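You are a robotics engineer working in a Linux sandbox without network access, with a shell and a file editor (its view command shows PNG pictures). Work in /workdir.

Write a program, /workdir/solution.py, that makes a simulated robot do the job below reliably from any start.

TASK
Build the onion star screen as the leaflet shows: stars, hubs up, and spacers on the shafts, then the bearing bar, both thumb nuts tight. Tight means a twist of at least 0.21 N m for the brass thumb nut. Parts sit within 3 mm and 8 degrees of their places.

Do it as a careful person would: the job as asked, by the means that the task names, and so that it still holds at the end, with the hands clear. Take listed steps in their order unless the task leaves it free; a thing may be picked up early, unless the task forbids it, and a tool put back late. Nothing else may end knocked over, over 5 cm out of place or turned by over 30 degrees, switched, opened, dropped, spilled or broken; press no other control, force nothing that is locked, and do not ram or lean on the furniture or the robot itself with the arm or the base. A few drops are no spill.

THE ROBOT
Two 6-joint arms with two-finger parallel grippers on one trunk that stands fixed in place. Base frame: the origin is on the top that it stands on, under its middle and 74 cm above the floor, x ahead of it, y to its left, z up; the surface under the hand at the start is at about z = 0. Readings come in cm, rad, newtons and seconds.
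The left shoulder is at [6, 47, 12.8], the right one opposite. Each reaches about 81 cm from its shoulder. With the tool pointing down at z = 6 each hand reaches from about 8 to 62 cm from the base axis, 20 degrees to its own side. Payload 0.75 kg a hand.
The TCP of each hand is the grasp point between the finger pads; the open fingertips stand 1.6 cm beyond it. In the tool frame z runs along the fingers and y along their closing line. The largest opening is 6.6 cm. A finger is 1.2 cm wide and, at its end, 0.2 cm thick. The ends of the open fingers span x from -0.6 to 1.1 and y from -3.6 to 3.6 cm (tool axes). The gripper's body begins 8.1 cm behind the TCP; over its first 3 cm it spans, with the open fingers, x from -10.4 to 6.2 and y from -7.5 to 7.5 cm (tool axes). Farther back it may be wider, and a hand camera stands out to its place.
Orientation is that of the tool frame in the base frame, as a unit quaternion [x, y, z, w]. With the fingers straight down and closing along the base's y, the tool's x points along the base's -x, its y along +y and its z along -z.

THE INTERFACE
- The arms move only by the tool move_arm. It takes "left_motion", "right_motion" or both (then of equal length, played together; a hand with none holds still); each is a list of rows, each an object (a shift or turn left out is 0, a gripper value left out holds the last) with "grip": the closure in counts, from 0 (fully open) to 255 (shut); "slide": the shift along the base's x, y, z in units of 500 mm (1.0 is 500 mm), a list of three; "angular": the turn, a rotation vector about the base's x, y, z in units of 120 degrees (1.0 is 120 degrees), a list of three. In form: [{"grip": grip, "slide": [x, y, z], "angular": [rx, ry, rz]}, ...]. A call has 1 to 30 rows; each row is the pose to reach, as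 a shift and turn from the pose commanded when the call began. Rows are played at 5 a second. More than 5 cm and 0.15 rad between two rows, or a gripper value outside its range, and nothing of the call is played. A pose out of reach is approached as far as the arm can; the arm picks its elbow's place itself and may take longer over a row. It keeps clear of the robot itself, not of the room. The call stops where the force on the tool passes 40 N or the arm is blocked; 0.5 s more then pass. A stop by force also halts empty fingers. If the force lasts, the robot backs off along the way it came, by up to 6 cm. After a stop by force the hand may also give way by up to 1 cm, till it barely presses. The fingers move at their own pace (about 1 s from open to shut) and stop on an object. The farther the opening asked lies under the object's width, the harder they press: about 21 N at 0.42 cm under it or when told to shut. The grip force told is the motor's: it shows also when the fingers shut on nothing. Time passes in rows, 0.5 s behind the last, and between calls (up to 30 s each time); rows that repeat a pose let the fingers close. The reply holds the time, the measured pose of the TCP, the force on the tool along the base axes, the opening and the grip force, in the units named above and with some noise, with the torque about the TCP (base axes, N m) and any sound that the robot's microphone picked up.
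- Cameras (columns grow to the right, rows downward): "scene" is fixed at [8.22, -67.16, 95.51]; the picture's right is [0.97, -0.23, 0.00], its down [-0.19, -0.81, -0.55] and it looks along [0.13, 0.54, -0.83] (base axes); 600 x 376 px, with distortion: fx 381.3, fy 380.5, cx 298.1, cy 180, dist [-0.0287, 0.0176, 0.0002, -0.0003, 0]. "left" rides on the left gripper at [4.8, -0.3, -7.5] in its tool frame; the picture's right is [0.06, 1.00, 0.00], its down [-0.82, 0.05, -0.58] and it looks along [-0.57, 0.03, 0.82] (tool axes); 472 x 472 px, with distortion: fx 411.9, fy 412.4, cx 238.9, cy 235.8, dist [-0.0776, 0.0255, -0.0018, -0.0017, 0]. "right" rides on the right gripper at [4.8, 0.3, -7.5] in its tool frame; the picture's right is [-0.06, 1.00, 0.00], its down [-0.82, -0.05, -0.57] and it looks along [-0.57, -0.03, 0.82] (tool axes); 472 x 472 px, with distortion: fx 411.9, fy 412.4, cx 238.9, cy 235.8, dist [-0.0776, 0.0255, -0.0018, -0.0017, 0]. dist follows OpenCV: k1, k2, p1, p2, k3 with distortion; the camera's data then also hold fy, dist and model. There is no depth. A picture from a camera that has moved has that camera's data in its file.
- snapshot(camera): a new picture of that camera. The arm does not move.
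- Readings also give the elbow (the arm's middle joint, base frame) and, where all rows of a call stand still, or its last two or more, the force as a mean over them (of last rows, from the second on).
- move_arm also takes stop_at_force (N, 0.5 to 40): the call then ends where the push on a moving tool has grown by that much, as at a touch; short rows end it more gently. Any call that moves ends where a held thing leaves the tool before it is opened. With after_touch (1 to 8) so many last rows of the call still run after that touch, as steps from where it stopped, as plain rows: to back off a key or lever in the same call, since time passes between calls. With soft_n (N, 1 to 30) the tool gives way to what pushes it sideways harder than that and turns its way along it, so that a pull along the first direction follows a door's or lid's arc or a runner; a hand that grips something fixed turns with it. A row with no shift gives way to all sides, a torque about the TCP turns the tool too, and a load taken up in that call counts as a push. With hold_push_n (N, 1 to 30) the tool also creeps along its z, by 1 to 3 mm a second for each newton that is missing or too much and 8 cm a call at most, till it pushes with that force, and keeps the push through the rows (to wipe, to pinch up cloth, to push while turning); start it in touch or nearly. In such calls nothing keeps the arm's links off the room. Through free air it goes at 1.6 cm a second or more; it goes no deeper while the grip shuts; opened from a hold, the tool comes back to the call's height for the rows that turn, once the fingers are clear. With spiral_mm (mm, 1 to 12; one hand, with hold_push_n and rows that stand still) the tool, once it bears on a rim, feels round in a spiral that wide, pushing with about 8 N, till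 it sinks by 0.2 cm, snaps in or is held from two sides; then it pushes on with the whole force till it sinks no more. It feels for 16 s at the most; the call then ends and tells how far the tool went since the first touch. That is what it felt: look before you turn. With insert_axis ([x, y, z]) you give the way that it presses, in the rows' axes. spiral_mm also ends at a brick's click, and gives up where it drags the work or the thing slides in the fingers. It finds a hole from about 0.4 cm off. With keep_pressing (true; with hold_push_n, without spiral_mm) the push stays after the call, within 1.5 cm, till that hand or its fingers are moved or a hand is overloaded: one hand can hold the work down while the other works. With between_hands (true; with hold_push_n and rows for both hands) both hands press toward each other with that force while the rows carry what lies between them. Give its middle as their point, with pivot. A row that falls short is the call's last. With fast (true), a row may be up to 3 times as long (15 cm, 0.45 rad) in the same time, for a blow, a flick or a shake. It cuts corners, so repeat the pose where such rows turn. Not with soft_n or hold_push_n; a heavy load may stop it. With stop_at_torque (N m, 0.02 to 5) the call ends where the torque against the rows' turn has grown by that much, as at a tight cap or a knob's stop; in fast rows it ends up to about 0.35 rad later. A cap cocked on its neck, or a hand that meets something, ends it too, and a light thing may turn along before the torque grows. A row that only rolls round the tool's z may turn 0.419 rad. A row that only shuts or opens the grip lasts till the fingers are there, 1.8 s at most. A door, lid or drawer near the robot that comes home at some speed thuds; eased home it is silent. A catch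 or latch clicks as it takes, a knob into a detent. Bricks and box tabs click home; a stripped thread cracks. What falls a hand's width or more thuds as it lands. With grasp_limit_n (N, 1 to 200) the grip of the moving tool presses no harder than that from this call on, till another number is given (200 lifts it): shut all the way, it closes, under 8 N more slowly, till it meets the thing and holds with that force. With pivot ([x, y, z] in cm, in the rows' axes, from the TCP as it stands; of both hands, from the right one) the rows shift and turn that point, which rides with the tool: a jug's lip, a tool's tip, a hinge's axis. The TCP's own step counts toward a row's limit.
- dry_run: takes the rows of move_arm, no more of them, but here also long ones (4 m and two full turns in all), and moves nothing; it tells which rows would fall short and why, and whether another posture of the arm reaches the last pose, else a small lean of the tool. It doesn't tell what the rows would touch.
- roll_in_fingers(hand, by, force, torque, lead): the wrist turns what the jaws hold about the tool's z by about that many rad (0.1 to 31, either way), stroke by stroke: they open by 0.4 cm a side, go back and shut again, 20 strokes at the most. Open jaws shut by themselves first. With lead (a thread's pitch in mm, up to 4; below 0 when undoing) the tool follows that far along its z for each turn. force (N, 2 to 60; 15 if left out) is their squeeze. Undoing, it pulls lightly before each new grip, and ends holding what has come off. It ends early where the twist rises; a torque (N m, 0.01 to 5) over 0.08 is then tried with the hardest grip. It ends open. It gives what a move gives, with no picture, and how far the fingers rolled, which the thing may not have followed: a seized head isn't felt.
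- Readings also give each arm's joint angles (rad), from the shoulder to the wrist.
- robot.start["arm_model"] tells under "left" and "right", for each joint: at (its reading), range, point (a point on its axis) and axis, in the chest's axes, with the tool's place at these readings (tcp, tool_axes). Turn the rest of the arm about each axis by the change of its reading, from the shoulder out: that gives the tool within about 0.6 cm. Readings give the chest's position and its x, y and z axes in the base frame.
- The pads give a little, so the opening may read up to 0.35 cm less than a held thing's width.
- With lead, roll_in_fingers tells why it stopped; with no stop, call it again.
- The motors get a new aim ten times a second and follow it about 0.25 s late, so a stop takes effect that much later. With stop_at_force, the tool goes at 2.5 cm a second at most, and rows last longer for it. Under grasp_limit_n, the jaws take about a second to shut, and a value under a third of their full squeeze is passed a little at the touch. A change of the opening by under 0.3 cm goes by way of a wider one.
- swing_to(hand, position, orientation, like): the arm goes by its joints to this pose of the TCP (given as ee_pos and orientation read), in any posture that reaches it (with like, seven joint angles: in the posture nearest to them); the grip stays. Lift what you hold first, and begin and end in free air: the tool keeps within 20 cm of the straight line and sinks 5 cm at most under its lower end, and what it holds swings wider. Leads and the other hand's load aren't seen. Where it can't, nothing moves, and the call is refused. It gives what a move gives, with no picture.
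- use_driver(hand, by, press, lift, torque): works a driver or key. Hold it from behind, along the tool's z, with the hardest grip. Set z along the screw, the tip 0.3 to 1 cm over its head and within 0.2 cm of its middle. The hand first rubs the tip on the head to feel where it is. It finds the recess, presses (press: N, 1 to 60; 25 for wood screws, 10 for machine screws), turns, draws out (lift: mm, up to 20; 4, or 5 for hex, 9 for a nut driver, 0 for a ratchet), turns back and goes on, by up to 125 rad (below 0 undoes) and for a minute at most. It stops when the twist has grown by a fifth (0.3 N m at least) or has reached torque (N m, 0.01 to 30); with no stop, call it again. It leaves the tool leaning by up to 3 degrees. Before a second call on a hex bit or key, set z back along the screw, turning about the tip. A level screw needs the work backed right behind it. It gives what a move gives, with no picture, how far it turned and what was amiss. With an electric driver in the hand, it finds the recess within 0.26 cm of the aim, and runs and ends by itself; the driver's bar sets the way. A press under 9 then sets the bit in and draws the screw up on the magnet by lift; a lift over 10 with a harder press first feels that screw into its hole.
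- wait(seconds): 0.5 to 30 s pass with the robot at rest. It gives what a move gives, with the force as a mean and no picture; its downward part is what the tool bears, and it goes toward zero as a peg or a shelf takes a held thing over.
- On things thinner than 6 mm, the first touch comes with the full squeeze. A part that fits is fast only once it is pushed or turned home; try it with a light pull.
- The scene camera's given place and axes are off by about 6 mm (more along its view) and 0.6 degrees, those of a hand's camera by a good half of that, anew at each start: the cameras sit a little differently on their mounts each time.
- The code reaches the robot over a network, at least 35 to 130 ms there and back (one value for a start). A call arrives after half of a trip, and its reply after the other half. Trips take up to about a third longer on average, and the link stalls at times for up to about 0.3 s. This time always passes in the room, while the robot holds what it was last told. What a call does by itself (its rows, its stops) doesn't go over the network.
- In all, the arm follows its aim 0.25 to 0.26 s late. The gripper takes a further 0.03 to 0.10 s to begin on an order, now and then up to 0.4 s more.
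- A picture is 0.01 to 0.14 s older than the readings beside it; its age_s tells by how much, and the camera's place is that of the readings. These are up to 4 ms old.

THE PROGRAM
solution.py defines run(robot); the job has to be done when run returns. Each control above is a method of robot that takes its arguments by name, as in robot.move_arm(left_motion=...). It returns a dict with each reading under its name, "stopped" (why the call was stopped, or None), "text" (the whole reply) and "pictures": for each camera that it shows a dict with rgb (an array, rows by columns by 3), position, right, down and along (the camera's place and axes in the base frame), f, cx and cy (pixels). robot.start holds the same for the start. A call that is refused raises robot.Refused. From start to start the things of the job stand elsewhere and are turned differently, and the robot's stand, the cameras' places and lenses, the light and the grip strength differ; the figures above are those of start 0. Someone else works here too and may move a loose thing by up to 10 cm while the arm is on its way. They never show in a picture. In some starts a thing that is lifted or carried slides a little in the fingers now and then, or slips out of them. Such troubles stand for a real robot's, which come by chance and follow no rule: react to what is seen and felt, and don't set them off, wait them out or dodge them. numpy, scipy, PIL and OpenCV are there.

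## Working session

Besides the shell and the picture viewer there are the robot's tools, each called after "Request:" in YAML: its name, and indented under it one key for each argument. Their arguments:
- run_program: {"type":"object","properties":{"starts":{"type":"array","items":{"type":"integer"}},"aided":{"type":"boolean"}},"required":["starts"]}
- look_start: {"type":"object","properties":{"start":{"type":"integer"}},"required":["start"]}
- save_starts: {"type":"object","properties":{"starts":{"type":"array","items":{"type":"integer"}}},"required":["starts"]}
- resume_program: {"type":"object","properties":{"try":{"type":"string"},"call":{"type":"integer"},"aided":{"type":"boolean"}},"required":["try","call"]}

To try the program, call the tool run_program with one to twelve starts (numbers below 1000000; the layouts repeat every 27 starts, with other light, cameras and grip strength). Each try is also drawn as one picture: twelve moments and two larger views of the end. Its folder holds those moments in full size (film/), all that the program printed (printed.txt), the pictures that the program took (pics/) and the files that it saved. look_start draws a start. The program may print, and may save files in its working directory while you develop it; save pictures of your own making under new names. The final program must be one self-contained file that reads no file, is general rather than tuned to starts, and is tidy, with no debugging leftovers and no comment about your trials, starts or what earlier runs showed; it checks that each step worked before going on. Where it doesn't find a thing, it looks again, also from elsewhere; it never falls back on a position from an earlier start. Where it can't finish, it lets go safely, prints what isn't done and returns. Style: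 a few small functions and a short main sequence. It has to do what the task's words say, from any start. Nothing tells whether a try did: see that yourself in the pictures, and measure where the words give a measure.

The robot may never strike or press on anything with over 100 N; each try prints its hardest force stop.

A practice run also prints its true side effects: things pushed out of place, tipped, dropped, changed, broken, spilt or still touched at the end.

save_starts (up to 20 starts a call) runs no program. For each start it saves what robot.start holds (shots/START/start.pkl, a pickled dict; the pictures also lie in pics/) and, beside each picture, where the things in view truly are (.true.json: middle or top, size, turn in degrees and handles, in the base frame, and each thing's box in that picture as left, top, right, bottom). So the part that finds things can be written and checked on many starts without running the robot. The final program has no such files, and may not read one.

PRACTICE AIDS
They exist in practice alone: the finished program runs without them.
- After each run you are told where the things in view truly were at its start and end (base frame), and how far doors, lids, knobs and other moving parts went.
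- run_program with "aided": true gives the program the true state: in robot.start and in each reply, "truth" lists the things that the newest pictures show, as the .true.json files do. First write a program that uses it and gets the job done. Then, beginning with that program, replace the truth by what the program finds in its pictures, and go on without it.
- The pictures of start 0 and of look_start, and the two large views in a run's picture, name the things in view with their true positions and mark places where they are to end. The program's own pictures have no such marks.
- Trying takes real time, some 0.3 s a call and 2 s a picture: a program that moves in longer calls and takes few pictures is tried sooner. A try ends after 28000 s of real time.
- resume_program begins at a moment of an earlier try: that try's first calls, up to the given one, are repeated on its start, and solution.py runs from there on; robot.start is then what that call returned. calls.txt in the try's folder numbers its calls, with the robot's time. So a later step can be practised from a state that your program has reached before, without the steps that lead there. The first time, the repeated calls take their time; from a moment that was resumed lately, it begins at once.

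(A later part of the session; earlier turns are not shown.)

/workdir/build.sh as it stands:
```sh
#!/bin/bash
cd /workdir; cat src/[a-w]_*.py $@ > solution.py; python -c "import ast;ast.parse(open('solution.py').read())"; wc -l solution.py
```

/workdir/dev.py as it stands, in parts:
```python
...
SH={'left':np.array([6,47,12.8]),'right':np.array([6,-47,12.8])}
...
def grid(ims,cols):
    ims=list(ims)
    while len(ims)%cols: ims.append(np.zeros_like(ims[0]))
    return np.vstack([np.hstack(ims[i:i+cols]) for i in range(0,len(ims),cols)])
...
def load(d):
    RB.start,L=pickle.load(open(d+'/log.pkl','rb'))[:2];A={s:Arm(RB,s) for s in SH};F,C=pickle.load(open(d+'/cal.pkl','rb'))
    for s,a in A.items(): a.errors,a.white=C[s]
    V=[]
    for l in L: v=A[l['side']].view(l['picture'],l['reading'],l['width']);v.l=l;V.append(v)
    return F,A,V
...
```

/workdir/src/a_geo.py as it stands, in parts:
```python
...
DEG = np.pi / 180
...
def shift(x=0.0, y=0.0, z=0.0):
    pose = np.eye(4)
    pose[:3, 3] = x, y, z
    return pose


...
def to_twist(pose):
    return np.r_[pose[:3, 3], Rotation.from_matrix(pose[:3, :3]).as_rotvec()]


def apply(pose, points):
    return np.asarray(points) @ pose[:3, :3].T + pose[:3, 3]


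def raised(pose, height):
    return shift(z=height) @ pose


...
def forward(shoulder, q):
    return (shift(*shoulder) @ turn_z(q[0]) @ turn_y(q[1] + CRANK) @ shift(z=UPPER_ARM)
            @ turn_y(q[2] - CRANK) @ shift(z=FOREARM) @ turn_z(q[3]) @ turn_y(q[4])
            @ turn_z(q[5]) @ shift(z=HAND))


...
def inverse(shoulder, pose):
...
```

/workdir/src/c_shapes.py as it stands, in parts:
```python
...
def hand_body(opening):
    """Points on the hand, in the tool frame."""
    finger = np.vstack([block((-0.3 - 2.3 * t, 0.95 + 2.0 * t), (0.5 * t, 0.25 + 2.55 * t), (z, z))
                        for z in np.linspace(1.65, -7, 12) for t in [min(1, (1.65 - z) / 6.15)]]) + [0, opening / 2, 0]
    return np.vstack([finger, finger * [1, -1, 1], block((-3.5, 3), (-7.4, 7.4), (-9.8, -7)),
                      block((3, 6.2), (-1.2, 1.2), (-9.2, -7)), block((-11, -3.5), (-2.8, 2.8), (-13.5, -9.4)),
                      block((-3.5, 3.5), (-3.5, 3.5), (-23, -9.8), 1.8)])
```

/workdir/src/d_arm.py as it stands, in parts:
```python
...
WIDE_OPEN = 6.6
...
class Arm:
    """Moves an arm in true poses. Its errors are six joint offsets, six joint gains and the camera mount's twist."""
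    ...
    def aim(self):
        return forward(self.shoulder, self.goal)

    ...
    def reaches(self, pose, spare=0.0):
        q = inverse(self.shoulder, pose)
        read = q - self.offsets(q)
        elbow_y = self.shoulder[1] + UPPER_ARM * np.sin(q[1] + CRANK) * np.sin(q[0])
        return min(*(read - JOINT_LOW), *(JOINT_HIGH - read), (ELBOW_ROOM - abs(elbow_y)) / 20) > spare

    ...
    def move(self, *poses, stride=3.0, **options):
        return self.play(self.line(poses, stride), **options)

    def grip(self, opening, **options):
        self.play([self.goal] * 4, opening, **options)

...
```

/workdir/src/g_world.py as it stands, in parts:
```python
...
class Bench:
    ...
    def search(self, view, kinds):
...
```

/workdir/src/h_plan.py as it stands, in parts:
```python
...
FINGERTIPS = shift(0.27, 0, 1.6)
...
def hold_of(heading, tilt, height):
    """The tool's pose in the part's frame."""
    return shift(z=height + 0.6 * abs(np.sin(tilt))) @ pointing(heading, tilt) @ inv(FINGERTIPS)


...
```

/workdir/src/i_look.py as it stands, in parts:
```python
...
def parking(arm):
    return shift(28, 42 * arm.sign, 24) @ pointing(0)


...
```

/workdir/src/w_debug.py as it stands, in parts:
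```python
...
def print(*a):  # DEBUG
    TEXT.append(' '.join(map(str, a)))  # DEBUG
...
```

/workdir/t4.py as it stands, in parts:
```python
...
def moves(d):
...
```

```bash
cd /workdir; cat dev.py sv.py t4.py; ls runs; grep -n -A70 "== thumb nut" runs/021_start4/log.txt | head -120
```

```text
import pickle,sys,glob,json,time,os
for _f in sorted(glob.glob('/workdir/src/[a-w]_*.py')): exec(compile(open(_f).read(),_f,'exec'))
del print
np.set_printoptions(precision=3,suppress=True,linewidth=180)
SH={'left':np.array([6,47,12.8]),'right':np.array([6,-47,12.8])}
MOUNT0={'left':from_twist([4.766,-0.3368,-7.4207,-0.4899,-0.4615,1.4601]),'right':from_twist([4.767,0.3308,-7.6369,-0.4693,-0.4979,1.5748])}
OFF={'left':np.array([.023,-.004,-.001,-.048,.023,-.055]),'right':np.array([-.025,-.007,.012,.068,-.007,-.057])}
DM={'left':[.082,.008,.196,.003,-.005,-.004],'right':[-.198,-.44,.28,-.002,0,.001]}
def camT(c):
    M=shift(*c['position']);M[:3,:3]=Rotation.from_matrix(np.c_[c['right'],c['down'],c['along']]).as_matrix();return M
def truecam(c,s): return forward(SH[s],inverse(SH[s],camT(c)@inv(MOUNT0[s]))+OFF[s])@MOUNT0[s]@from_twist(DM[s])
def grid(ims,cols):
    ims=list(ims)
    while len(ims)%cols: ims.append(np.zeros_like(ims[0]))
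    return np.vstack([np.hstack(ims[i:i+cols]) for i in range(0,len(ims),cols)])
def overlay(v,items,sc=1,crop=None,text='',gain=1):
    im=cv2.resize((v.picture['rgb']*float(gain)).clip(0,255).astype(np.uint8),None,fx=sc,fy=sc,interpolation=cv2.INTER_CUBIC if sc>=1 else cv2.INTER_AREA)
    cs,_=cv2.findContours(cv2.resize(v.open,None,fx=sc,fy=sc),cv2.RETR_LIST,cv2.CHAIN_APPROX_SIMPLE);cv2.drawContours(im,cs,-1,(0,0,255),1)
    for k,(shape,pose) in enumerate(items):
        for u in v.project(shape((inv(pose)@v.camera)[:3,3])[:,:3],pose):
            if (abs(u)<2000).all(): cv2.circle(im,tuple(np.round(((u+.5)*sc-.5)*8).astype(int)),5,[(255,0,255),(0,255,255),(255,255,0)][k%3],-1,cv2.LINE_AA,3)
    if crop:
        u=(v.project(np.array([0,0,1.]),items[0][1])-crop/2).clip(0,472-crop).astype(int)*sc;u=u.astype(int);n=int(crop*sc);im=im[u[1]:u[1]+n,u[0]:u[0]+n]
    im=im[::-1,::-1,::-1].copy();cv2.putText(im,text,(3,14),0,.45,(0,255,255),1);return im
class RB: pass
def load(d):
    RB.start,L=pickle.load(open(d+'/log.pkl','rb'))[:2];A={s:Arm(RB,s) for s in SH};F,C=pickle.load(open(d+'/cal.pkl','rb'))
    for s,a in A.items(): a.errors,a.white=C[s]
    V=[]
    for l in L: v=A[l['side']].view(l['picture'],l['reading'],l['width']);v.l=l;V.append(v)
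    return F,A,V
def truth(k):
    th={}
    for f in glob.glob(f'/workdir/shots/{k%27}/pics/*.true.json'):
        for t in json.load(open(f))['things']: th[tuple(t['centre'])]=t
    return list(th.values())
KINDS={k.name:k for k in KIT}
def views(d):
    if not os.path.isdir(d): d='/workdir/runs/%03d_start%s'%(int(d.split('_')[0]),d.split('_')[1])
    L=pickle.load(open(d+'/log.pkl','rb'))[1];RB.start=pickle.load(open('/workdir/shots/0/start.pkl','rb'));A={s:Arm(RB,s) for s in SH}
    class VV:
        log=L;arms=A
        def __len__(s): return len(L)
        def __getitem__(s,i):
            l=L[i];a=A[l['side']];a.errors,a.white=[(m['errors'],m['white']) for m in L if m['side']==l['side']][-1];a.given_mount=l['given'];p=dict(l['picture'])
            if 'rgb' not in p: p['rgb']=cv2.imdecode(p['png'],1)
            v=a.view(p,l['reading'],l['width']);v.l=l;v.arm=a;v.tool=a.pose(v.reading);return v
    return VV()
def state(d,i):
    d='/workdir/runs/%03d_start%s'%(int(d.split('_')[0]),d.split('_')[1])
    class R: start={}
    return RESTORE(R,pickle.load(open(d+'/log.pkl','rb'))[2][i])
# sv.py cols scale run_start n n n-m [run_start n ...]   (n as printed in [n])
from dev import *
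ims=[]
for a in sys.argv[3:]:
    if '_' in a: V=views(a);name=a;continue
    r=list(map(int,a.split('-')))
    for n in range(r[0],min(r[-1],len(V))+1):
        v=V[n-1];ims.append(overlay(v,[(KINDS[k].shape,p) for k,p in v.l.get('show',[])],float(sys.argv[2]),text='%s %d %s %s'%(name,n,v.l['side'],v.l['tag'])))
cv2.imwrite('view/a.png',grid(ims,int(sys.argv[1])))
from dev import *
def jac(sh,q):
    T=forward(sh,q);J=[]
    for d in np.eye(6)*1e-5:
        U=forward(sh,q+d);J.append(np.r_[(U-T)[:3,3]/100,to_twist(U@inv(T))[3:]]/1e-5)
    return np.array(J)
def moves(d):
    d='/workdir/runs/%03d_start%s'%(int(d.split('_')[0]),d.split('_')[1])
    st,L,C,M=pickle.load(open(d+'/log.pkl','rb'));cur={}
    rd=lambda p,o: from_twist(np.r_[p,Rotation.from_quat(o).as_rotvec()])
    for s in SH: cur[s]=rd(st[s+'_ee_pos'],st[s+'_orientation'])
    for m in M:
        s=m['side'];r=m['reply'];R=rd(r['ee_pos'],r['orientation']);c=cur[s].copy()
        c[:3,3]+=(m['end']-m['start'])[:3,3];c[:3,:3]=(m['end']@inv(m['start']))[:3,:3]@c[:3,:3]
        if r['stopped']: c=R
        cur[s]=c;m['q']=inverse(SH[s],R);m['lag']=inverse(SH[s],c)-m['q'];m['R']=R;m['C']=c
        m['tau']=jac(SH[s],m['q'])@np.r_[r['contact_force'],r['moment']]
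    return M
if __name__=='__main__':
  for d in sys.argv[1:]:
    M=moves(d)
    for s in SH:
        m=[x for x in M if x['side']==s and not x['reply']['stopped']]
        lag,tau,way=(np.array([x[k] for x in m]) for k in ('lag','tau','way'))
        o=[]
        for j in range(6):
            A=np.c_[tau[:,j],np.ones(len(m))];c=np.linalg.lstsq(A,lag[:,j],rcond=None)[0]
            free=np.array([x['tag'][1] in('travel','settle','survey') and abs(x['way'][j])==1 for x in m])
            f=np.linalg.lstsq(np.c_[way[free,j],np.ones(free.sum())],lag[free,j],rcond=None)[0]
            o.append([-1/c[0],c[1]*1e3,np.std(A@c-lag[:,j])*1e3,f[0]*1e3,np.std(lag[free,j]-f[0]*way[free,j])*1e3])
        print(d,s,*[n+str(x.round(1).tolist()) for n,x in zip(('kp','b','res','LAG','sd'),np.array(o).T)])
003_start0
004_start0
005_start0
006_start0
007_start0
008_start0
008_start1
008_start12
008_start2
008_start24
008_start26
008_start4
008_start5
009_start0
010_start0
011_start0
012_start0
013_start0
014_start0
015_start0
016_start0
017_start0
018_start0
019_start0
020_start0
020_start1
020_start12
020_start5
021_start2
021_start24
021_start26
021_start4
283:== thumb nut [-11.8  13.8] from [40.5 -2.8] VIA [ 40. -34.] t 847.0
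284-CHECK 16 thumb nut call 506
285-  [127] inspect [40.46, -3.03, -0.17, 0.0, -0.0, -10.4] moved [-0.09, -0.2, 0.03] 0.89
286-  [127] plan right 2.57 heading 139.62 tilt 25.0
287-  [127] settle 2 [[-0.0, -0.08, -0.16]]
288-  [128] pre [-0.03, -0.04, -0.03, 0.0, 0.0, -0.3] 0.95
289-  [128] down [0.02, -0.22, -0.21] [3.0, 3.1, 1.4]
290-  [129] hold [-0.01, 0.23, 0.02, -0.0, -0.2, 2.1] sup 0.96 w 2.7 32.6
291-  [129] settle 1 [[-0.08, -0.05, -0.03]]
292:== thumb nut [-11.8  13.8] from [ 40. -34.]  t 889.2
293-CHECK 17 thumb nut call 525
294-  [130] inspect [40.01, -34.05, -0.2, -0.0, 0.1, -0.4] moved [0.01, -0.05, -0.2] 0.89
295-  [130] plan right 0.5 heading 19.61 tilt 0.0
296-  [130] settle 2 [[0.02, 0.02, 0.06]]
297-  [131] pre [-0.02, 0.0, -0.0, 0.0, 0.1, 0.1] 0.98
298-  [131] down [-0.12, -0.01, -0.01] [1.2, 0.4, 3.0]
299-  [132] hold [0.16, 0.03, -0.02, 0.1, 0.5, -9.4] sup 0.98 w 2.7 33.0
300-  [133] hold [-0.0, 0.0, 0.0, 0.0, -0.0, 0.0] sup 0.96 w 2.7 32.7
301-  [133] settle 8 [[-0.09, 0.1, -0.21], [-0.11, 0.09, -0.21]]
302-  [134] hold [-0.01, -0.0, 0.01, -0.0, 0.1, -0.0] sup 0.96 w 2.7 32.7
303-  [134] sink 14.67 [-0.02, -0.12, 0.08, -0.4, 0.0, -0.2] [2.5, 3.5, 2.2] 1.0
304-  [134] sink 14.37 [-0.03, -0.06, 0.06, -0.3, 0.0, -0.2] [2.1, 4.0, 6.4] 1.0
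305-  [134] WIGGLED 14.37 [0.02, -0.01, 0.27, -0.1, -0.2, -0.1] [5.5, 8.1, 1.8]
306-KEY heard thud 937.2
307-Trying again: the thumb nut isn't on its stud.
308-CHECK 18 trouble call 555
309-  [137] seek right [] missing 1
310-  [138] seek right [] missing 1
311-  [139] seek right [] missing 1
312-  [140] seek right [] missing 1
313-  [141] seek right [] missing 1
314-  [142] seek right [] missing 1
315-  [143] seek right [] missing 1
316-  [144] seek right [] missing 1
317-  [145] seek right [] missing 1
318-  [146] seek right [] missing 1
319-  [147] seek right [] missing 1
320-  [148] seek right [[30.1, -24.8, -0.1]] missing 0
321:== thumb nut [-11.8  13.8] from [ 30.1 -24.8]  t 1001.5
322-CHECK 19 thumb nut call 581
323-Trying again: the thumb nut isn't where it was.
324-CHECK 20 trouble call 583
325-  [150] seek right [] missing 1
326-  [151] seek right [[29.7, -24.7, -0.2]] missing 0
327:== thumb nut [-11.8  13.8] from [ 29.7 -24.7]  t 1013.2
328-CHECK 21 thumb nut call 587
329-Trying again: the thumb nut isn't where it was.
330-CHECK 22 trouble call 589
331-  [153] seek right [] missing 1
332-  [154] seek right [[29.7, -24.6, -0.3]] missing 0
333:== thumb nut [-11.8  13.8] from [ 29.7 -24.6]  t 1027.5
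334-CHECK 23 thumb nut call 593
335-Trying again: the thumb nut isn't where it was.
336-CHECK 24 trouble call 595
337-  [156] seek right [] missing 1
338-  [157] seek right [[29.8, -24.7, -0.1]] missing 0
339:== thumb nut [-11.8  13.8] from [ 29.8 -24.7]  t 1042.2
340-CHECK 25 thumb nut call 599
341-Trying again: the thumb nut isn't where it was.
342-CHECK 26 trouble call 601
343-Traceback (most recent call last):
344-  File "solution.py", line 1323, in run
345-    work(Counting(robot))  # DEBUG
346-    ~~~~^^^^^^^^^^^^^^^^^
347-  File "solution.py", line 1293, in work
348-    fill(bench, seat)
349-    ~~~~^^^^^^^^^^^^^
350-  File "solution.py", line 1287, in fill
351-    raise Trouble(f"a {seat.kind.name} couldn't be fitted")
352-<run_path>.Trouble: a thumb nut couldn't be fitted
```

```bash
cd /workdir && export OMP_NUM_THREADS=1 && cat > t5.py <<'EOF'
from t4 import *
for d in sys.argv[2:]:
    M=moves(d);n=0;print('=====',d)
    for m in M:
        t=m['tag']
        if 'screw_on' in t or 'twist' in t or 'regrip' in t or (t[1]=='lower' and m['reply']['time']>880) :
            r=m['reply'];p=forward(SH[m['side']],m['joints'])@FINGERTIPS;g=forward(SH[m['side']],m['goal'])@FINGERTIPS
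            if t[1]=='settle': continue
            if t[1]=='lower': n=0
            n+=1
            if n<=int(sys.argv[1]): print(r['time'],m['side'][0],t[0],t[1],'tip',p[:3,3].round(2),'err',(p-g)[:3,3].round(2),'cmd-read',(m['C']-m['R'])[:3,3].round(2),'q5 %.2f'%m['joints'][5],r['contact_force'],r['moment'][2],r['width'],(r['stopped'] or '')[:30])
EOF
python t5.py 9 21_4 20_1 20_12 21_24 21_26; grep -h "nut \[" runs/021_start24/log.txt runs/021_start26/log.txt runs/020_start12/log.txt
```

```text
===== 21_4
922.5 r move lower tip [32.58 -8.51 15.07] err [ 0.02 -0.11  0.08] cmd-read [ 0.34  0.2  -0.06] q5 0.11 [2.5, 3.5, 2.2] 0.0 2.7 
923.5 r move lower tip [32.55 -8.46 14.75] err [-0.01 -0.06  0.06] cmd-read [ 0.38  0.16 -0.25] q5 0.11 [2.1, 4.0, 6.4] 0.04 2.7 
929.6 r move lower tip [32.58 -8.4  14.96] err [ 0.02 -0.    0.27] cmd-read [0.03 0.23 0.58] q5 0.11 [5.5, 8.1, 1.8] -0.01 2.7 
933.0 r roll twist tip [32.43 -8.5  15.43] err [-0.13 -0.1   0.74] cmd-read [ 0.37  0.33 -0.08] q5 2.01 [-6.2, -9.9, -3.7] 0.0 2.7 
934.6 r grip regrip tip [32.5  -8.45 15.48] err [-0.06 -0.05  0.79] cmd-read [ 0.3   0.28 -0.13] q5 2.01 [-4.3, -4.6, -0.7] -0.03 4.59 
937.2 r roll regrip tip [32.42 -8.49 15.27] err [-0.14 -0.09  0.58] cmd-read [0.28 0.34 0.01] q5 -1.99 [-3.8, -4.5, -1.5] -0.01 4.59 
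== thumb nut [-11.8  13.8] from [ 16.9 -19.1]  t 809.2
  [133] nut [-0.03, 0.0, 0.64, 0.0, 0.1, -8.7] 0.95 w 2.7
  [134] nut [-0.0, -0.0, 0.56, -0.1, 0.1, 5.1] 0.96 w 2.7
  [135] nut [-0.0, -0.01, 0.48, 0.0, 0.1, 0.4] 0.95 w 2.7
  [136] nut [0.01, -0.01, 0.4, 0.1, 0.1, 15.4] 0.95 w 2.7
  [137] nut [0.0, -0.03, 0.34, -0.1, 0.1, 10.6] 0.96 w 2.7
  [138] nut [-0.0, -0.02, 0.24, -0.1, 0.2, 5.0] 0.95 w 2.7
  [139] nut [-0.0, -0.03, 0.15, -0.1, 0.1, 0.3] 0.94 w 2.7
  [140] nut [-0.01, -0.02, 0.1, -0.1, 0.1, -4.7] 0.94 w 2.7
  [141] nut [0.01, -0.02, 0.03, -0.1, 0.1, -10.0] 0.94 w 2.7
  [142] nut [0.0, -0.02, -0.07, -0.1, 0.1, 5.1] 0.92 w 2.7
  [143] nut [0.02, 0.0, -0.05, -0.4, 0.1, -4.9] 0.96 w 2.75
  [144] nut [0.01, 0.0, -0.06, -0.4, 0.0, 7.8] 0.93 w 2.7
== thumb nut [11.8 13.8] from [ 47.8 -10.9] VIA [14. 18.] t 1017.7
== thumb nut [11.8 13.8] from [14. 18.]  t 1047.8
  [153] nut [0.01, -0.02, 0.64, -0.4, 0.1, 9.1] 0.96 w 2.89
  [154] nut [0.0, -0.0, 0.59, -0.5, 0.0, -0.8] 0.95 w 2.86
  [155] nut [-0.01, -0.01, 0.51, -0.4, 0.1, 7.9] 0.95 w 2.81
  [156] nut [-0.01, 0.01, 0.41, -0.4, 0.1, 10.8] 0.94 w 2.7
  [157] nut [0.02, -0.02, 0.35, -0.4, 0.1, 5.6] 0.94 w 2.7
  [158] nut [0.02, 0.01, 0.27, -0.4, 0.2, 0.6] 0.91 w 2.7
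  [159] nut [-0.0, -0.0, 0.17, -0.4, 0.2, 16.1] 0.94 w 2.7
  [160] nut [-0.01, -0.01, 0.09, -0.4, 0.2, -8.9] 0.93 w 2.7
  [161] nut [0.02, 0.01, 0.01, -0.4, 0.2, 5.5] 0.93 w 2.7
  [162] nut [-0.01, 0.0, -0.05, -0.6, -0.1, 0.9] 0.93 w 2.7
  [163] nut [-0.02, -0.0, -0.07, -0.3, 0.2, 6.6] 0.93 w 2.89
  [164] nut [-0.01, 0.03, -0.07, -0.0, 0.1, 3.6] 0.97 w 2.81
  [165] nut [0.0, 0.03, -0.06, -0.1, 0.2, 0.6] 0.93 w 2.75
== thumb nut [-11.8  13.8] from [ 43.1 -32.5]  t 883.0
  [133] nut [0.02, 0.07, 0.74, -0.2, 0.0, 1.5] 0.93 w 2.7
  [134] nut [0.04, 0.05, 0.65, -0.3, 0.1, 15.3] 0.92 w 2.7
  [135] nut [0.03, 0.07, 0.59, -0.3, 0.0, 10.5] 0.96 w 2.7
  [136] nut [0.03, 0.07, 0.49, -0.3, 0.0, 5.4] 0.96 w 2.7
  [137] nut [0.02, 0.06, 0.41, -0.2, 0.1, 0.7] 0.93 w 2.7
  [138] nut [0.02, 0.07, 0.36, -0.3, 0.1, -4.5] 0.96 w 2.7
  [139] nut [0.05, 0.05, 0.26, -0.2, 0.1, 10.9] 0.94 w 2.7
  [140] nut [0.04, 0.09, 0.17, -0.2, 0.2, 5.5] 0.93 w 2.7
  [141] nut [0.02, 0.08, 0.1, -0.3, 0.1, 0.1] 0.93 w 2.7
  [142] nut [0.02, 0.07, 0.02, -0.2, 0.1, 15.1] 0.93 w 2.7
  [143] nut [0.01, -0.02, 0.05, -0.3, 0.2, 5.5] 0.96 w 2.78
  [144] nut [-0.02, 0.0, 0.04, -0.3, 0.2, -4.0] 0.95 w 2.7
== thumb nut [11.8 13.8] from [ 31.6 -25. ] VIA [14. 18.] t 1124.6
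== thumb nut [11.8 13.8] from [14. 18.]  t 1154.2
  [153] nut [-0.12, -0.1, 0.82, -0.0, -0.5, 7.6] 0.96 w 2.9
  [154] nut [-0.13, -0.09, 0.74, -0.0, -0.4, -1.4] 0.97 w 2.87
  [155] nut [-0.12, -0.08, 0.66, 0.0, -0.4, 7.2] 0.95 w 2.7
  [156] nut [-0.11, -0.06, 0.58, -0.0, -0.5, -9.7] 0.94 w 2.7
  [157] nut [-0.14, -0.1, 0.51, -0.1, -0.5, 5.7] 0.92 w 2.7
  [158] nut [-0.13, -0.09, 0.43, -0.1, -0.3, 0.0] 0.93 w 2.7
  [159] nut [-0.15, -0.09, 0.35, -0.1, -0.4, -4.8] 0.95 w 2.7
  [160] nut [-0.14, -0.09, 0.27, -0.0, -0.4, -9.7] 0.93 w 2.7
  [161] nut [-0.11, -0.11, 0.19, -0.1, -0.5, 4.9] 0.92 w 2.7
  [162] nut [-0.12, -0.08, 0.11, -0.1, -0.3, 0.1] 0.94 w 2.7
  [163] nut [-0.03, -0.03, 0.12, -0.1, 0.1, 7.4] 0.95 w 2.9
  [164] nut [0.01, -0.06, 0.1, 0.0, 0.1, 4.7] 0.95 w 2.78
  [165] nut [0.0, -0.04, 0.1, 0.2, 0.0, 0.1] 0.94 w 2.7
  [166] nut [-0.02, -0.06, 0.09, 0.1, 0.0, 5.3] 0.92 w 2.7
  [167] nut [-0.03, -0.05, 0.12, 0.0, 0.0, 5.2] 0.94 w 2.7
== thumb nut [-11.8  13.8] from [ 40.3 -20.5]  t 838.0
  [133] nut [-0.08, 0.0, 0.61, 0.2, 0.0, 6.0] 0.94 w 2.7
  [134] nut [-0.01, -0.05, 0.54, -0.1, 0.0, 0.0] 0.94 w 2.7
  [135] nut [-0.02, -0.01, 0.46, -0.0, -0.0, -4.6] 0.94 w 2.7
  [136] nut [-0.05, 0.0, 0.33, 0.1, -0.0, 10.1] 0.94 w 2.7
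  [137] nut [-0.04, -0.0, 0.28, 0.1, 0.0, 5.3] 0.95 w 2.7
  [138] nut [-0.05, -0.03, 0.18, -0.2, 0.2, 0.9] 0.95 w 2.7
  [139] nut [-0.01, -0.04, 0.15, 0.2, -0.1, -5.1] 0.93 w 2.7
  [140] nut [-0.04, -0.0, 0.06, -0.1, -0.0, 9.6] 0.95 w 2.7
  [141] nut [-0.04, -0.01, -0.03, -0.0, -0.0, 4.4] 0.95 w 2.7
  [142] nut [-0.03, -0.03, -0.12, -0.1, 0.2, -4.6] 0.95 w 2.88
  [143] nut [-0.04, -0.01, -0.11, -0.2, 0.1, 14.6] 0.95 w 2.91
  [144] nut [-0.07, -0.03, -0.1, -0.2, 0.2, -4.6] 0.93 w 2.91
  [145] nut [-0.04, -0.02, -0.1, -0.0, 0.1, -2.9] 0.94 w 2.88
  [146] nut [-0.05, -0.02, -0.13, -0.1, 0.1, 3.3] 0.96 w 2.88
  [147] nut [-0.05, -0.01, -0.12, -0.0, 0.1, 3.1] 0.92 w 2.82
  [148] nut [-0.04, -0.02, -0.1, -0.0, 0.2, 0.1] 0.94 w 2.7
== thumb nut [11.8 13.8] from [ 62.6 -26. ] VIA [12. 20.] t 1098.2
== thumb nut [11.8 13.8] from [12. 20.]  t 1134.0
  [157] nut [-0.02, 0.08, 0.59, -0.5, 0.4, -1.3] 0.93 w 2.7
  [158] nut [-0.02, 0.08, 0.52, -0.5, 0.3, 13.9] 0.92 w 2.7
  [159] nut [-0.01, 0.07, 0.47, -0.7, 0.2, 8.9] 0.89 w 2.7
  [160] nut [-0.02, 0.07, 0.37, -0.6, 0.5, 4.1] 0.93 w 2.7
  [161] nut [-0.04, 0.04, 0.25, -0.5, 0.3, -0.7] 0.91 w 2.7
  [162] nut [-0.0, 0.03, 0.2, -0.7, 0.2, 13.2] 0.92 w 2.7
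  [163] nut [-0.03, 0.06, 0.14, -0.5, 0.6, 8.6] 0.9 w 2.7
  [164] nut [-0.06, 0.05, 0.04, -0.6, 0.5, 4.2] 0.92 w 2.7
  [165] nut [-0.04, 0.06, -0.02, -0.5, 0.5, -1.6] 0.91 w 2.7
  [166] nut [-0.04, 0.05, -0.1, -0.6, 0.4, 13.2] 0.9 w 2.7
  [167] nut [0.0, 0.06, -0.14, -0.3, 0.3, 5.3] 0.94 w 2.82
  [168] nut [-0.01, 0.06, -0.13, -0.1, 0.3, -0.8] 0.91 w 2.76Traceback (most recent call last):
  File "/workdir/t5.py", line 3, in <module>
    M=moves(d);n=0;print('=====',d)
  File "/workdir/t4.py", line 9, in moves
    st,L,C,M=pickle.load(open(d+'/log.pkl','rb'));cur={}
    ^^^^^^^^
ValueError: not enough values to unpack (expected 4, got 3)
```

```bash
cd /workdir && export OMP_NUM_THREADS=1 && python t5.py 7 21_24 21_26 | cut -c1-170; python - <<'EOF'
from t4 import *
M=moves('21_4')
for m in M:
    r=m['reply']
    if 905<r['time']<938: print(r['time'],m['tag'][:2],'way',m['way'].round(1),'joint-goal',((m['joints']-m['goal'])*1e3).round(0),'lag',(m['lag']*1e3).round(0))
EOF
```

```text
===== 21_24
847.1 r roll twist tip [ 32.77 -17.73  14.9 ] err [0.01 0.04 0.08] cmd-read [0.09 0.2  0.34] q5 2.00 [-0.1, -1.1, -7.0] 0.04 2.7 
848.8 r grip regrip tip [ 32.73 -17.78  15.03] err [-0.03 -0.01  0.2 ] cmd-read [0.13 0.25 0.21] q5 2.01 [-3.2, -3.3, -3.2] 0.03 4.59 
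851.4 r roll regrip tip [ 32.57 -17.72  14.87] err [-0.19  0.05  0.04] cmd-read [0.25 0.21 0.35] q5 -2.00 [-0.5, -1.0, -2.9] 0.0 4.59 
854.5 r grip regrip tip [ 32.65 -17.74  14.97] err [-0.11 -0.    0.21] cmd-read [0.17 0.26 0.19] q5 -1.99 [-1.4, -1.4, -1.8] -0.01 2.7 
861.3 r roll twist tip [ 32.85 -17.92  14.91] err [ 0.09 -0.18  0.15] cmd-read [0.02 0.41 0.27] q5 2.01 [-2.5, -3.1, -0.2] 0.08 2.7 
862.8 r grip regrip tip [ 32.77 -17.93  14.95] err [ 0.01 -0.19  0.19] cmd-read [0.1  0.42 0.23] q5 2.01 [-4.3, -3.8, -3.7] 0.0 4.59 
865.7 r roll regrip tip [ 32.64 -17.69  14.9 ] err [-0.11  0.05  0.14] cmd-read [0.17 0.21 0.26] q5 -2.00 [-2.2, -1.7, -2.7] -0.02 4.59 
1088.5 l move lower tip [32.6   5.97 14.92] err [ 0.01  0.02 -0.21] cmd-read [ 0.1  -0.31  0.84] q5 0.05 [8.1, -11.2, 3.3] 0.0 2.89 
1089.5 l move lower tip [32.61  5.96 14.91] err [0.02 0.02 0.09] cmd-read [ 0.1  -0.31  0.52] q5 0.05 [7.7, -11.9, 5.3] 0.07 2.89 
1092.8 l roll twist tip [32.74  5.89 14.89] err [ 0.15 -0.06  0.07] cmd-read [-0.1  -0.38  0.32] q5 2.00 [-2.1, 4.5, -9.6] 0.06 2.89 
1094.4 l grip regrip tip [32.55  6.08 14.93] err [-0.05  0.14  0.11] cmd-read [ 0.08 -0.56  0.28] q5 2.00 [-2.6, 4.7, -2.4] 0.02 4.59 
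1096.9 l roll regrip tip [32.58  6.   15.11] err [-0.01  0.06  0.28] cmd-read [ 0.12 -0.44  0.11] q5 -1.99 [-4.4, 6.9, -3.3] 0.01 4.59 
1104.7 l grip regrip tip [32.71  5.95 14.77] err [0.04 0.11 0.  ] cmd-read [ 0.17 -0.53  0.58] q5 -2.00 [-4.3, 8.0, -3.3] 0.06 2.89 
1111.1 l roll twist tip [32.58  5.9  14.78] err [-0.08  0.06  0.01] cmd-read [ 0.27 -0.4   0.58] q5 1.98 [5.5, -9.4, 5.7] 0.04 2.92 
1112.7 l grip regrip tip [32.64  5.88 14.79] err [-0.02  0.05  0.03] cmd-read [ 0.22 -0.39  0.57] q5 1.99 [4.7, -6.6, 1.9] 0.01 4.62 
===== 21_26
915.9 r move lower tip [ 32.77 -17.82  15.1 ] err [ 0.02 -0.03  0.15] cmd-read [ 0.09  0.02 -0.66] q5 0.10 [-0.4, 1.0, 3.1] -0.03 2.84 
916.9 r move lower tip [ 32.69 -17.79  14.83] err [-0.05  0.    0.18] cmd-read [ 0.15 -0.01 -0.69] q5 0.10 [-1.4, -0.9, 7.1] 0.02 2.84 
920.4 r roll twist tip [ 32.85 -17.72  14.83] err [0.11 0.08 0.18] cmd-read [-0.02  0.02  0.01] q5 2.00 [-1.7, -2.7, -8.2] 0.04 2.7 
922.8 r grip regrip tip [ 32.85 -17.72  14.82] err [0.11 0.08 0.17] cmd-read [-0.02  0.02  0.02] q5 2.00 [1.9, 1.4, 1.3] -0.02 4.61 
925.4 r roll regrip tip [ 32.71 -17.87  15.02] err [-0.03 -0.08  0.37] cmd-read [ 0.08  0.2  -0.18] q5 -1.99 [-2.5, -3.2, -2.2] -0.03 4.61 
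928.6 r grip regrip tip [ 32.88 -17.68  14.89] err [ 0.02 -0.02  0.03] cmd-read [0.03 0.13 0.16] q5 -1.99 [-3.4, -3.7, 0.4] -0.01 2.7 
935.8 r roll twist tip [ 32.8  -17.64  14.79] err [-0.07  0.03 -0.07] cmd-read [0.14 0.07 0.25] q5 2.00 [0.8, 0.7, 0.3] 0.04 2.7 
937.4 r grip regrip tip [ 32.84 -17.69  14.81] err [-0.02 -0.02 -0.05] cmd-read [0.1  0.12 0.23] q5 2.01 [0.5, 1.3, -2.1] 0.01 4.58 
1193.6 l move lower tip [32.49  5.85 15.24] err [-0.02 -0.11  0.23] cmd-read [-0.01 -0.07  0.68] q5 0.04 [7.2, -9.9, 1.7] 0.02 2.9 
1194.6 l move lower tip [32.53  5.89 14.97] err [ 0.01 -0.07  0.26] cmd-read [-0.04 -0.11  0.56] q5 0.04 [7.1, -10.2, 4.8] 0.02 2.9 
1198.7 l roll twist tip [32.76  5.76 14.98] err [ 0.25 -0.2   0.26] cmd-read [-0.19 -0.04  0.44] q5 2.00 [0.8, 0.2, -8.0] -0.01 2.9 
1200.3 l grip regrip tip [32.55  5.88 14.98] err [ 0.03 -0.09  0.27] cmd-read [ 0.01 -0.14  0.43] q5 2.01 [1.0, -1.6, -0.5] 0.0 4.61 
1203.0 l roll regrip tip [32.41  6.   15.15] err [-0.1   0.03  0.43] cmd-read [ 0.2  -0.17  0.18] q5 -1.99 [-4.0, 6.9, -3.8] -0.02 4.61 
1212.8 l grip regrip tip [32.58  5.7  14.75] err [ 0.03 -0.07 -0.19] cmd-read [ 0.02 -0.07  0.37] q5 -2.00 [2.6, -4.2, 0.5] 0.01 2.9 
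1219.3 l roll twist tip [32.66  5.78 14.72] err [ 0.11  0.01 -0.22] cmd-read [-0.09 -0.07  0.38] q5 1.98 [8.5, -13.2, 6.7] 0.05 2.9 
1220.9 l grip regrip tip [32.52  5.77 14.62] err [-0.03  0.   -0.32] cmd-read [ 0.05 -0.06  0.48] q5 1.99 [4.8, -7.9, 2.5] -0.03 4.61 
908.7 ['move', 'travel'] way [ 1.  -0.6  1.   1.  -1.   0.8] joint-goal [-2. 11. -9.  3. 12. -3.] lag [  9.   1. -11. -16. -12.  10.]
910.4 ['move', 'settle'] way [ 1.   0.   1.  -1.  -1.   0.9] joint-goal [-1.  6. -0. -2. -8.  2.] lag [ 10.   2. -10. -21.  -5.   9.]
911.9 ['move', 'settle'] way [ 1.  0.  1.  1. -1. -1.] joint-goal [ 2.  2.  4. -1. -5. -4.] lag [  8.   1. -13. -14.  -1.   5.]
913.5 ['move', 'settle'] way [-0.9  0.   1.   1.  -1.   0.9] joint-goal [-3.  3. -1.  1.  1.  7.] lag [  5.  -2. -11. -16.  -3.   5.]
915.0 ['move', 'settle'] way [ 1.   0.   1.  -0.6 -1.  -1. ] joint-goal [ 2. -0. -3. -3. -1. -6.] lag [  9.  -0.  -9. -17.  -2.   5.]
916.6 ['move', 'settle'] way [-1.   0.4  1.   1.  -1.   0.9] joint-goal [-6. -2.  4.  3.  4.  1.] lag [  8.   5. -14. -17.  -7.  10.]
918.1 ['move', 'settle'] way [ 1.   1.   1.  -1.  -1.  -0.7] joint-goal [ 6. -0. -8. -7.  5. -4.] lag [  7.  11.  -3. -14. -10.   7.]
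919.7 ['move', 'settle'] way [-1.   1.   1.   1.  -1.   0.9] joint-goal [-4. -0.  1.  3. -4.  3.] lag [  6.  11.  -8. -14.  -4.  10.]
921.2 ['move', 'settle'] way [ 1.  1.  1. -1. -1. -1.] joint-goal [ 2. -0.  7.  1. -8. -5.] lag [  9.  11. -15. -20.   3.   7.]
922.5 ['move', 'lower'] way [-1.   0.6  1.  -1.  -1.   1. ] joint-goal [ 1.  0. -3. -6.  7.  5.] lag [  2.   6.  -8. -14.  -8.   9.]
923.5 ['move', 'lower'] way [-1.  1.  1. -1. -1.  1.] joint-goal [ 1.  0. -3. -4.  6.  5.] lag [  2.  10.  -8. -16.  -7.   9.]
929.6 ['move', 'lower'] way [ 1.  -1.   1.  -0.9 -1.   1. ] joint-goal [ 1. -2. -6. -3.  6.  3.] lag [ 10.  -9.  -6. -17.  -7.  12.]
933.0 ['roll', 'twist'] way [ 0. -0.  0. -0. -0.  0.] joint-goal [ 14.  18. -52. -27.  65.  16.] lag [-10.  10. -13.  17.  -8.  -9.]
934.6 ['grip', 'regrip'] way [0. 0. 0. 0. 0. 0.] joint-goal [ 13.  21. -58. -27.  69.  15.] lag [ -9.   7.  -6.  17. -11.  -8.]
937.2 ['roll', 'regrip'] way [-0. -0.  0.  0. -0. -0.] joint-goal [-11.  21. -52.  27.  65.  -4.] lag [  2. -14.  21.  -5. -47.  -5.]
```

```bash
cd /workdir && grep -n -B12 -A12 "out of reach" runs/021_start2/log.txt | cut -c1-260 | head -60; grep -n "dry_run" -r src/*.py runs/00[3-7]*/calls.txt | head
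```

```text
runs/004_start0/calls.txt:1:1 0.1 s dry_run
```

```bash
cd /workdir && grep -n -m3 -B12 -A8 "KEY" runs/021_start2/log.txt | cut -c1-360 | head -50; head -c 1200 runs/004_start0/printed.txt
```

```text
{'stopped': None, 'text': 'left hand would fall short: row 1 (row 1: joint 5 at its end (1 is at the shoulder); short by 38.7 cm and 0.0 rad; no clear posture reaches the last pose from here)', 'left hand would fall short': 'row 1 (row 1: joint 5 at its end (1 is at the shoulder); short by 38.7 cm and 0.0 rad; no clear posture reaches the last pose from here)', 'pictures': {}}
139.1821002960205
```

```bash
cd /workdir && grep -n -m2 -B12 -A8 "Trying" runs/021_start2/log.txt | cut -c1-360 | head -50; cat runs/021_start2/printed.txt | cut -c1-400 | head
```

```text
196-  [96] sink 11.17 [0.02, 0.01, 0.33, -0.4, 0.4, 0.3] [1.9, -4.8, 4.0] 3.3
197-  [96] fall 0.29 heading -60.71
198-  [96] sink 8.7 [0.02, -0.02, 0.65, -0.8, 0.6, 0.3] [1.4, -3.5, 5.0] 4.0
199-  [97] seated [-0.0, -0.03, -0.17, 0.0, -0.0, 0.0] 0.86
200-== green star [0.  8.4] from [ 11.4 -34.5]  t 573.6
201-CHECK 11 green star call 341
202-  [98] inspect [11.54, -34.38, 0.15, -0.0, 0.1, -1.6] moved [0.12, 0.07, 0.33] 0.65
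203-  [98] plan right 4.49 heading -161.56 tilt 32.0
204-  [98] settle 1 [[0.01, -0.06, 0.14]]
205-  [99] pre [0.04, 0.06, -0.09, -0.1, -0.1, 0.1] 0.84
206-  [99] down [-0.02, -0.13, 2.12] [0.4, 1.0, 3.3]
207-  [100] hold [-0.19, -0.17, -0.26, 0.2, -0.1, 1.6] sup 0.0 w 0.0 24.8
208:Trying again: the green star isn't in the fingers.
209-CHECK 12 trouble call 353
210-  [101] seek right [[11.4, -34.4, -0.1]] missing 0
211-== green star [0.  8.4] from [ 11.4 -34.4]  t 604.5
212-CHECK 13 green star call 355
213-  [102] inspect [11.53, -34.41, 0.15, -0.0, 0.1, -1.5] moved [0.09, -0.02, 0.23] 0.67
214-  [102] plan right 4.49 heading -161.52 tilt 32.0
215-  [102] settle 1 [[-0.03, -0.12, 0.26]]
216-  [103] pre [0.03, 0.06, -0.13, -0.0, -0.2, -0.0] 0.86
217-  [103] down [-0.05, -0.18, 2.27] [-0.4, 0.3, 4.1]
218-  [104] hold [0.08, -0.51, -0.17, 1.7, -0.8, -2.4] sup 0.06 w 0.0 16.8
219:Trying again: the green star isn't in the fingers.
220-CHECK 14 trouble call 366
221-  [105] seek right [[11.4, -34.4, -0.1]] missing 0
222-== green star [0.  8.4] from [ 11.4 -34.4]  t 631.2
223-CHECK 15 green star call 368
224-  [106] inspect [11.56, -34.4, 0.19, -0.1, 0.1, -1.5] moved [0.13, -0.02, 0.29] 0.67
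225-  [106] plan right 4.49 heading -161.51 tilt 32.0
226-  [106] settle 1 [[-0.02, -0.04, 0.14]]
227-  [107] pre [0.0, 0.08, -0.14, -0.1, -0.1, 0.1] 0.84
Trying again: the green star isn't in the fingers.
Trying again: the green star isn't in the fingers.
Trying again: the green star isn't in the fingers.
Trying again: the green star isn't in the fingers.
Trying again: the green star isn't in the fingers.
Trying again: the green star isn't in the fingers.

    work(Counting(robot))  # DEBUG
    ~~~~^^^^^^^^^^^^^^^^^
  File "solution.py", line 1293, in work
```

```bash
cd /workdir && cat > src/x_dry.py <<'EOF'
def work(robot):
    arms=[Arm(robot,'left'),Arm(robot,'right')]
    for a in arms: a.move(parking(a),opening=WIDE_OPEN)
    rng=np.random.default_rng(0);out=[]
    for arm in arms[::-1]:
      arm.grip(4.2)
      n=0
      while n<(700 if arm.sign<0 else 300):
        if rng.random()<0.7:
            r,b=rng.uniform(9,24),rng.uniform(-1.9,1.0)*arm.sign
            p=arm.shoulder[:2]+r*np.array([np.cos(b),np.sin(b)])
        else: p=np.array([rng.uniform(0,16),rng.uniform(-12,40)*arm.sign])
        pose=shift(*p)@hold_of(rng.uniform(-np.pi,np.pi),rng.choice([15,20,25,8,32,0,40,-10,50,-20])*DEG,1.2)
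        if not(arm.reaches(pose,0.08) and arm.reaches(raised(pose,5),0.08)): continue
        n+=1
        q0,q1=arm.goal,inverse(arm.shoulder,raised(pose,16))
        poses=[forward(arm.shoulder,q0+(q1-q0)*t) for t in np.linspace(0,1,11)[1:]]+[raised(pose,h) for h in (12,8,6,4,3,2,1,0)]
        start=arm.aim()
        rows=[{"slide": list((P - start)[:3, 3] / 50),"angular": list(to_twist(P @ inv(start))[3:] / (120 * DEG))} for P in poses]
        try: t=robot.dry_run(**{arm.side+'_motion':rows})['text']
        except robot.Refused as e: t='REFUSED '+str(e)
        out.append((arm.side,pose,t))
    pickle.dump(out,open('dry.pkl','wb'))
EOF
./build.sh src/x_dry.py
```

```text
1352 solution.py
```

Request:
run_program:
  starts: [2]

```text
start 2: the program ran to its end; ended at 57 s after 1004 calls; force stops 0; side effects: none; picture: runs/022_start2/film.png
truly, at the start (base frame, cm): cleaning star middle [10.3, 22.2, 1.1], turned 172.0 degrees; hex spacer middle [17.2, -7.8, 1.1], turned 108.0 degrees; cleaning star middle [27.5, -25.9, 1.1], turned -34.0 degrees; hex spacer middle [22.7, 17.2, 1.1], turned 103.0 degrees; cleaning star middle [34.8, 14.6, 1.1], turned -12.0 degrees; hex spacer middle [43.5, 1.2, 1.1], turned 58.0 degrees; cleaning star middle [38.5, -44.1, 1.1], turned -92.0 degrees; hex spacer middle [18.2, -22.7, 1.1], turned 21.0 degrees; cleaning star middle [20.7, 7.2, 1.1], turned -40.0 degrees; hex spacer middle [41.5, -16.1, 1.1], turned -125.0 degrees; cleaning star middle [11.6, -34.3, 1.1], turned -151.0 degrees; hex spacer middle [23.6, -10.9, 1.1], turned -158.0 degrees; cleaning star middle [45.1, -27.5, 1.1], turned -52.0 degrees; hex spacer middle [50.7, 0.3, 1.1], turned 104.0 degrees; cleaning star middle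 [29.6, 26.1, 1.1], turned 3.0 degrees; bearing bar middle [48.6, 19.7, 1.8], turned -93.0 degrees
truly, at the end (base frame, cm): cleaning star middle [10.3, 22.2, 1.1], turned 172.0 degrees; hex spacer middle [17.2, -7.8, 1.1], turned 108.0 degrees; cleaning star middle [27.5, -25.9, 1.1], turned -34.0 degrees; hex spacer middle [22.7, 17.2, 1.1], turned 103.0 degrees; cleaning star middle [34.8, 14.6, 1.1], turned -12.0 degrees; hex spacer middle [43.5, 1.2, 1.1], turned 58.0 degrees; cleaning star middle [38.5, -44.1, 1.1], turned -92.0 degrees; hex spacer middle [18.2, -22.7, 1.1], turned 21.0 degrees; cleaning star middle [20.7, 7.2, 1.1], turned -40.0 degrees; hex spacer middle [41.5, -16.1, 1.1], turned -125.0 degrees; cleaning star middle [11.6, -34.3, 1.1], turned -151.0 degrees; hex spacer middle [23.6, -10.9, 1.1], turned -158.0 degrees; cleaning star middle [45.1, -27.5, 1.1], turned -52.0 degrees; hex spacer middle [50.7, 0.3, 1.1], turned 104.0 degrees; cleaning star middle [29.6, 26.1, 1.1], turned 3.0 degrees; bearing bar middle [48.6, 19.7, 1.8], turned -93.0 degrees
```

```bash
cd /workdir && export OMP_NUM_THREADS=1 && cat > t6.py <<'EOF'
from dev import *
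import re,collections
D=pickle.load(open('runs/022_start2/dry.pkl','rb'))
c=collections.Counter(re.sub(r'[\d.]+','#',t).replace('#, ','')[:170] for s,p,t in D)
for k,v in c.most_common(14): print(v,k)
EOF
python t6.py
```

```text
582 every row is in reach
134 right hand would fall short: row # (row #: the arm would meet the robot's body; short by # cm and # rad; no clear posture reaches the last pose from here)
76 right hand would fall short: row # (row #: joint # at its end (# is at the shoulder); short by # cm and # rad; another posture of the arm reaches the last pose)
64 right hand would fall short: row # (row #: the arm would meet the robot's body; short by # cm and # rad; no clear posture reaches the last pose from here; it does with th
43 left hand would fall short: row # (row #: the arm would meet the robot's body; short by # cm and # rad; no clear posture reaches the last pose from here)
34 left hand would fall short: row # (row #: the arm would meet the robot's body; short by # cm and # rad; no clear posture reaches the last pose from here; it does with the
28 left hand would fall short: row # (row #: joint # at its end (# is at the shoulder); short by # cm and # rad; another posture of the arm reaches the last pose)
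16 right hand would fall short: row # (row #: joint # at its end (# is at the shoulder); short by # cm and # rad; no clear posture reaches the last pose from here)
6 left hand would fall short: row # (row #: joint # at its end (# is at the shoulder); short by # cm and # rad; no clear posture reaches the last pose from here)
4 right hand would fall short: row # (row #: joint # at its end (# is at the shoulder); short by # cm and # rad; no clear posture reaches the last pose from here; it does w
4 left hand would fall short: row # (row #: the arm would meet the robot's body; short by # cm and # rad; another posture of the arm reaches the last pose)
3 right hand would fall short: row # (row #: the arm would meet the robot's body; short by # cm and # rad; another posture of the arm reaches the last pose)
2 right hand would fall short: row # (row #: the arm is stretched; short by # cm and # rad; another posture of the arm reaches the last pose)
2 left hand would fall short: row # (row #: the arm is stretched; short by # cm and # rad; another posture of the arm reaches the last pose)
```

```bash
cd /workdir && export OMP_NUM_THREADS=1 && cat > t6.py <<'EOF'
from dev import *
import re,collections
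D=pickle.load(open('runs/022_start2/dry.pkl','rb'))
H=[16,12,8,6,4,3,2,1,0]
free,hit=[],[]
print(collections.Counter(re.search(r'joint (\d)',t).group(1)+' row'+re.search(r'\(row (\d+)',t).group(1) for s,p,t in D if 'joint' in t))
Mir=np.diag([1,-1,1,1.])
for s,p,t in D:
    if s=='right': p=Mir@p@Mir
    if 'every' in t: free+=[raised(p,h) for h in H]
    elif 'body' in t:
        k=int(re.search(r'\(row (\d+)',t).group(1))-10
        if k>=0: free+=[raised(p,h) for h in H[:k]];hit.append((raised(p,H[k]),k))
        else: hit.append((p,-1))
print(len(free),len(hit),collections.Counter(k for p,k in hit))
B=hand_body(4.2)
F=np.vstack([apply(p,B) for p in free])
ims=[]
for z0,z1 in [(0,3),(3,6),(6,9),(9,12),(12,15),(15,18),(18,22),(22,30)]:
    im=np.zeros((80*6,45*6,3),np.uint8)
    def put(P,c):
        P=P[(P[:,2]>=z0)&(P[:,2]<z1)];u=((P[:,:2]+[15,15])*6).astype(int);u=u[(u>=0).all(1)&(u<[270,480]).all(1)];im[u[:,1],u[:,0]]=c
    put(np.vstack([apply(p,B) for p,k in hit if k>0]),(0,0,255));put(F,(200,200,200))
    cv2.circle(im,(21*6,62*6),8*6,(0,255,0));cv2.circle(im,(90,90),30,(0,255,0));cv2.putText(im,'%d-%d'%(z0,z1),(3,470),0,.5,(0,255,255));ims.append(im)
cv2.imwrite('view/a.png',grid(ims,4))
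pickle.dump((free,hit),open('/tmp/fh.pkl','wb'))
EOF
python t6.py
```

```text
Counter({'6 row9': 46, '6 row10': 43, '6 row8': 30, '5 row10': 7, '5 row9': 3, '5 row7': 1, '6 row7': 1})
6301 282 Counter({3: 110, 4: 45, 5: 23, 7: 23, 0: 21, 6: 20, 8: 15, 2: 14, 1: 9, -1: 2})
```

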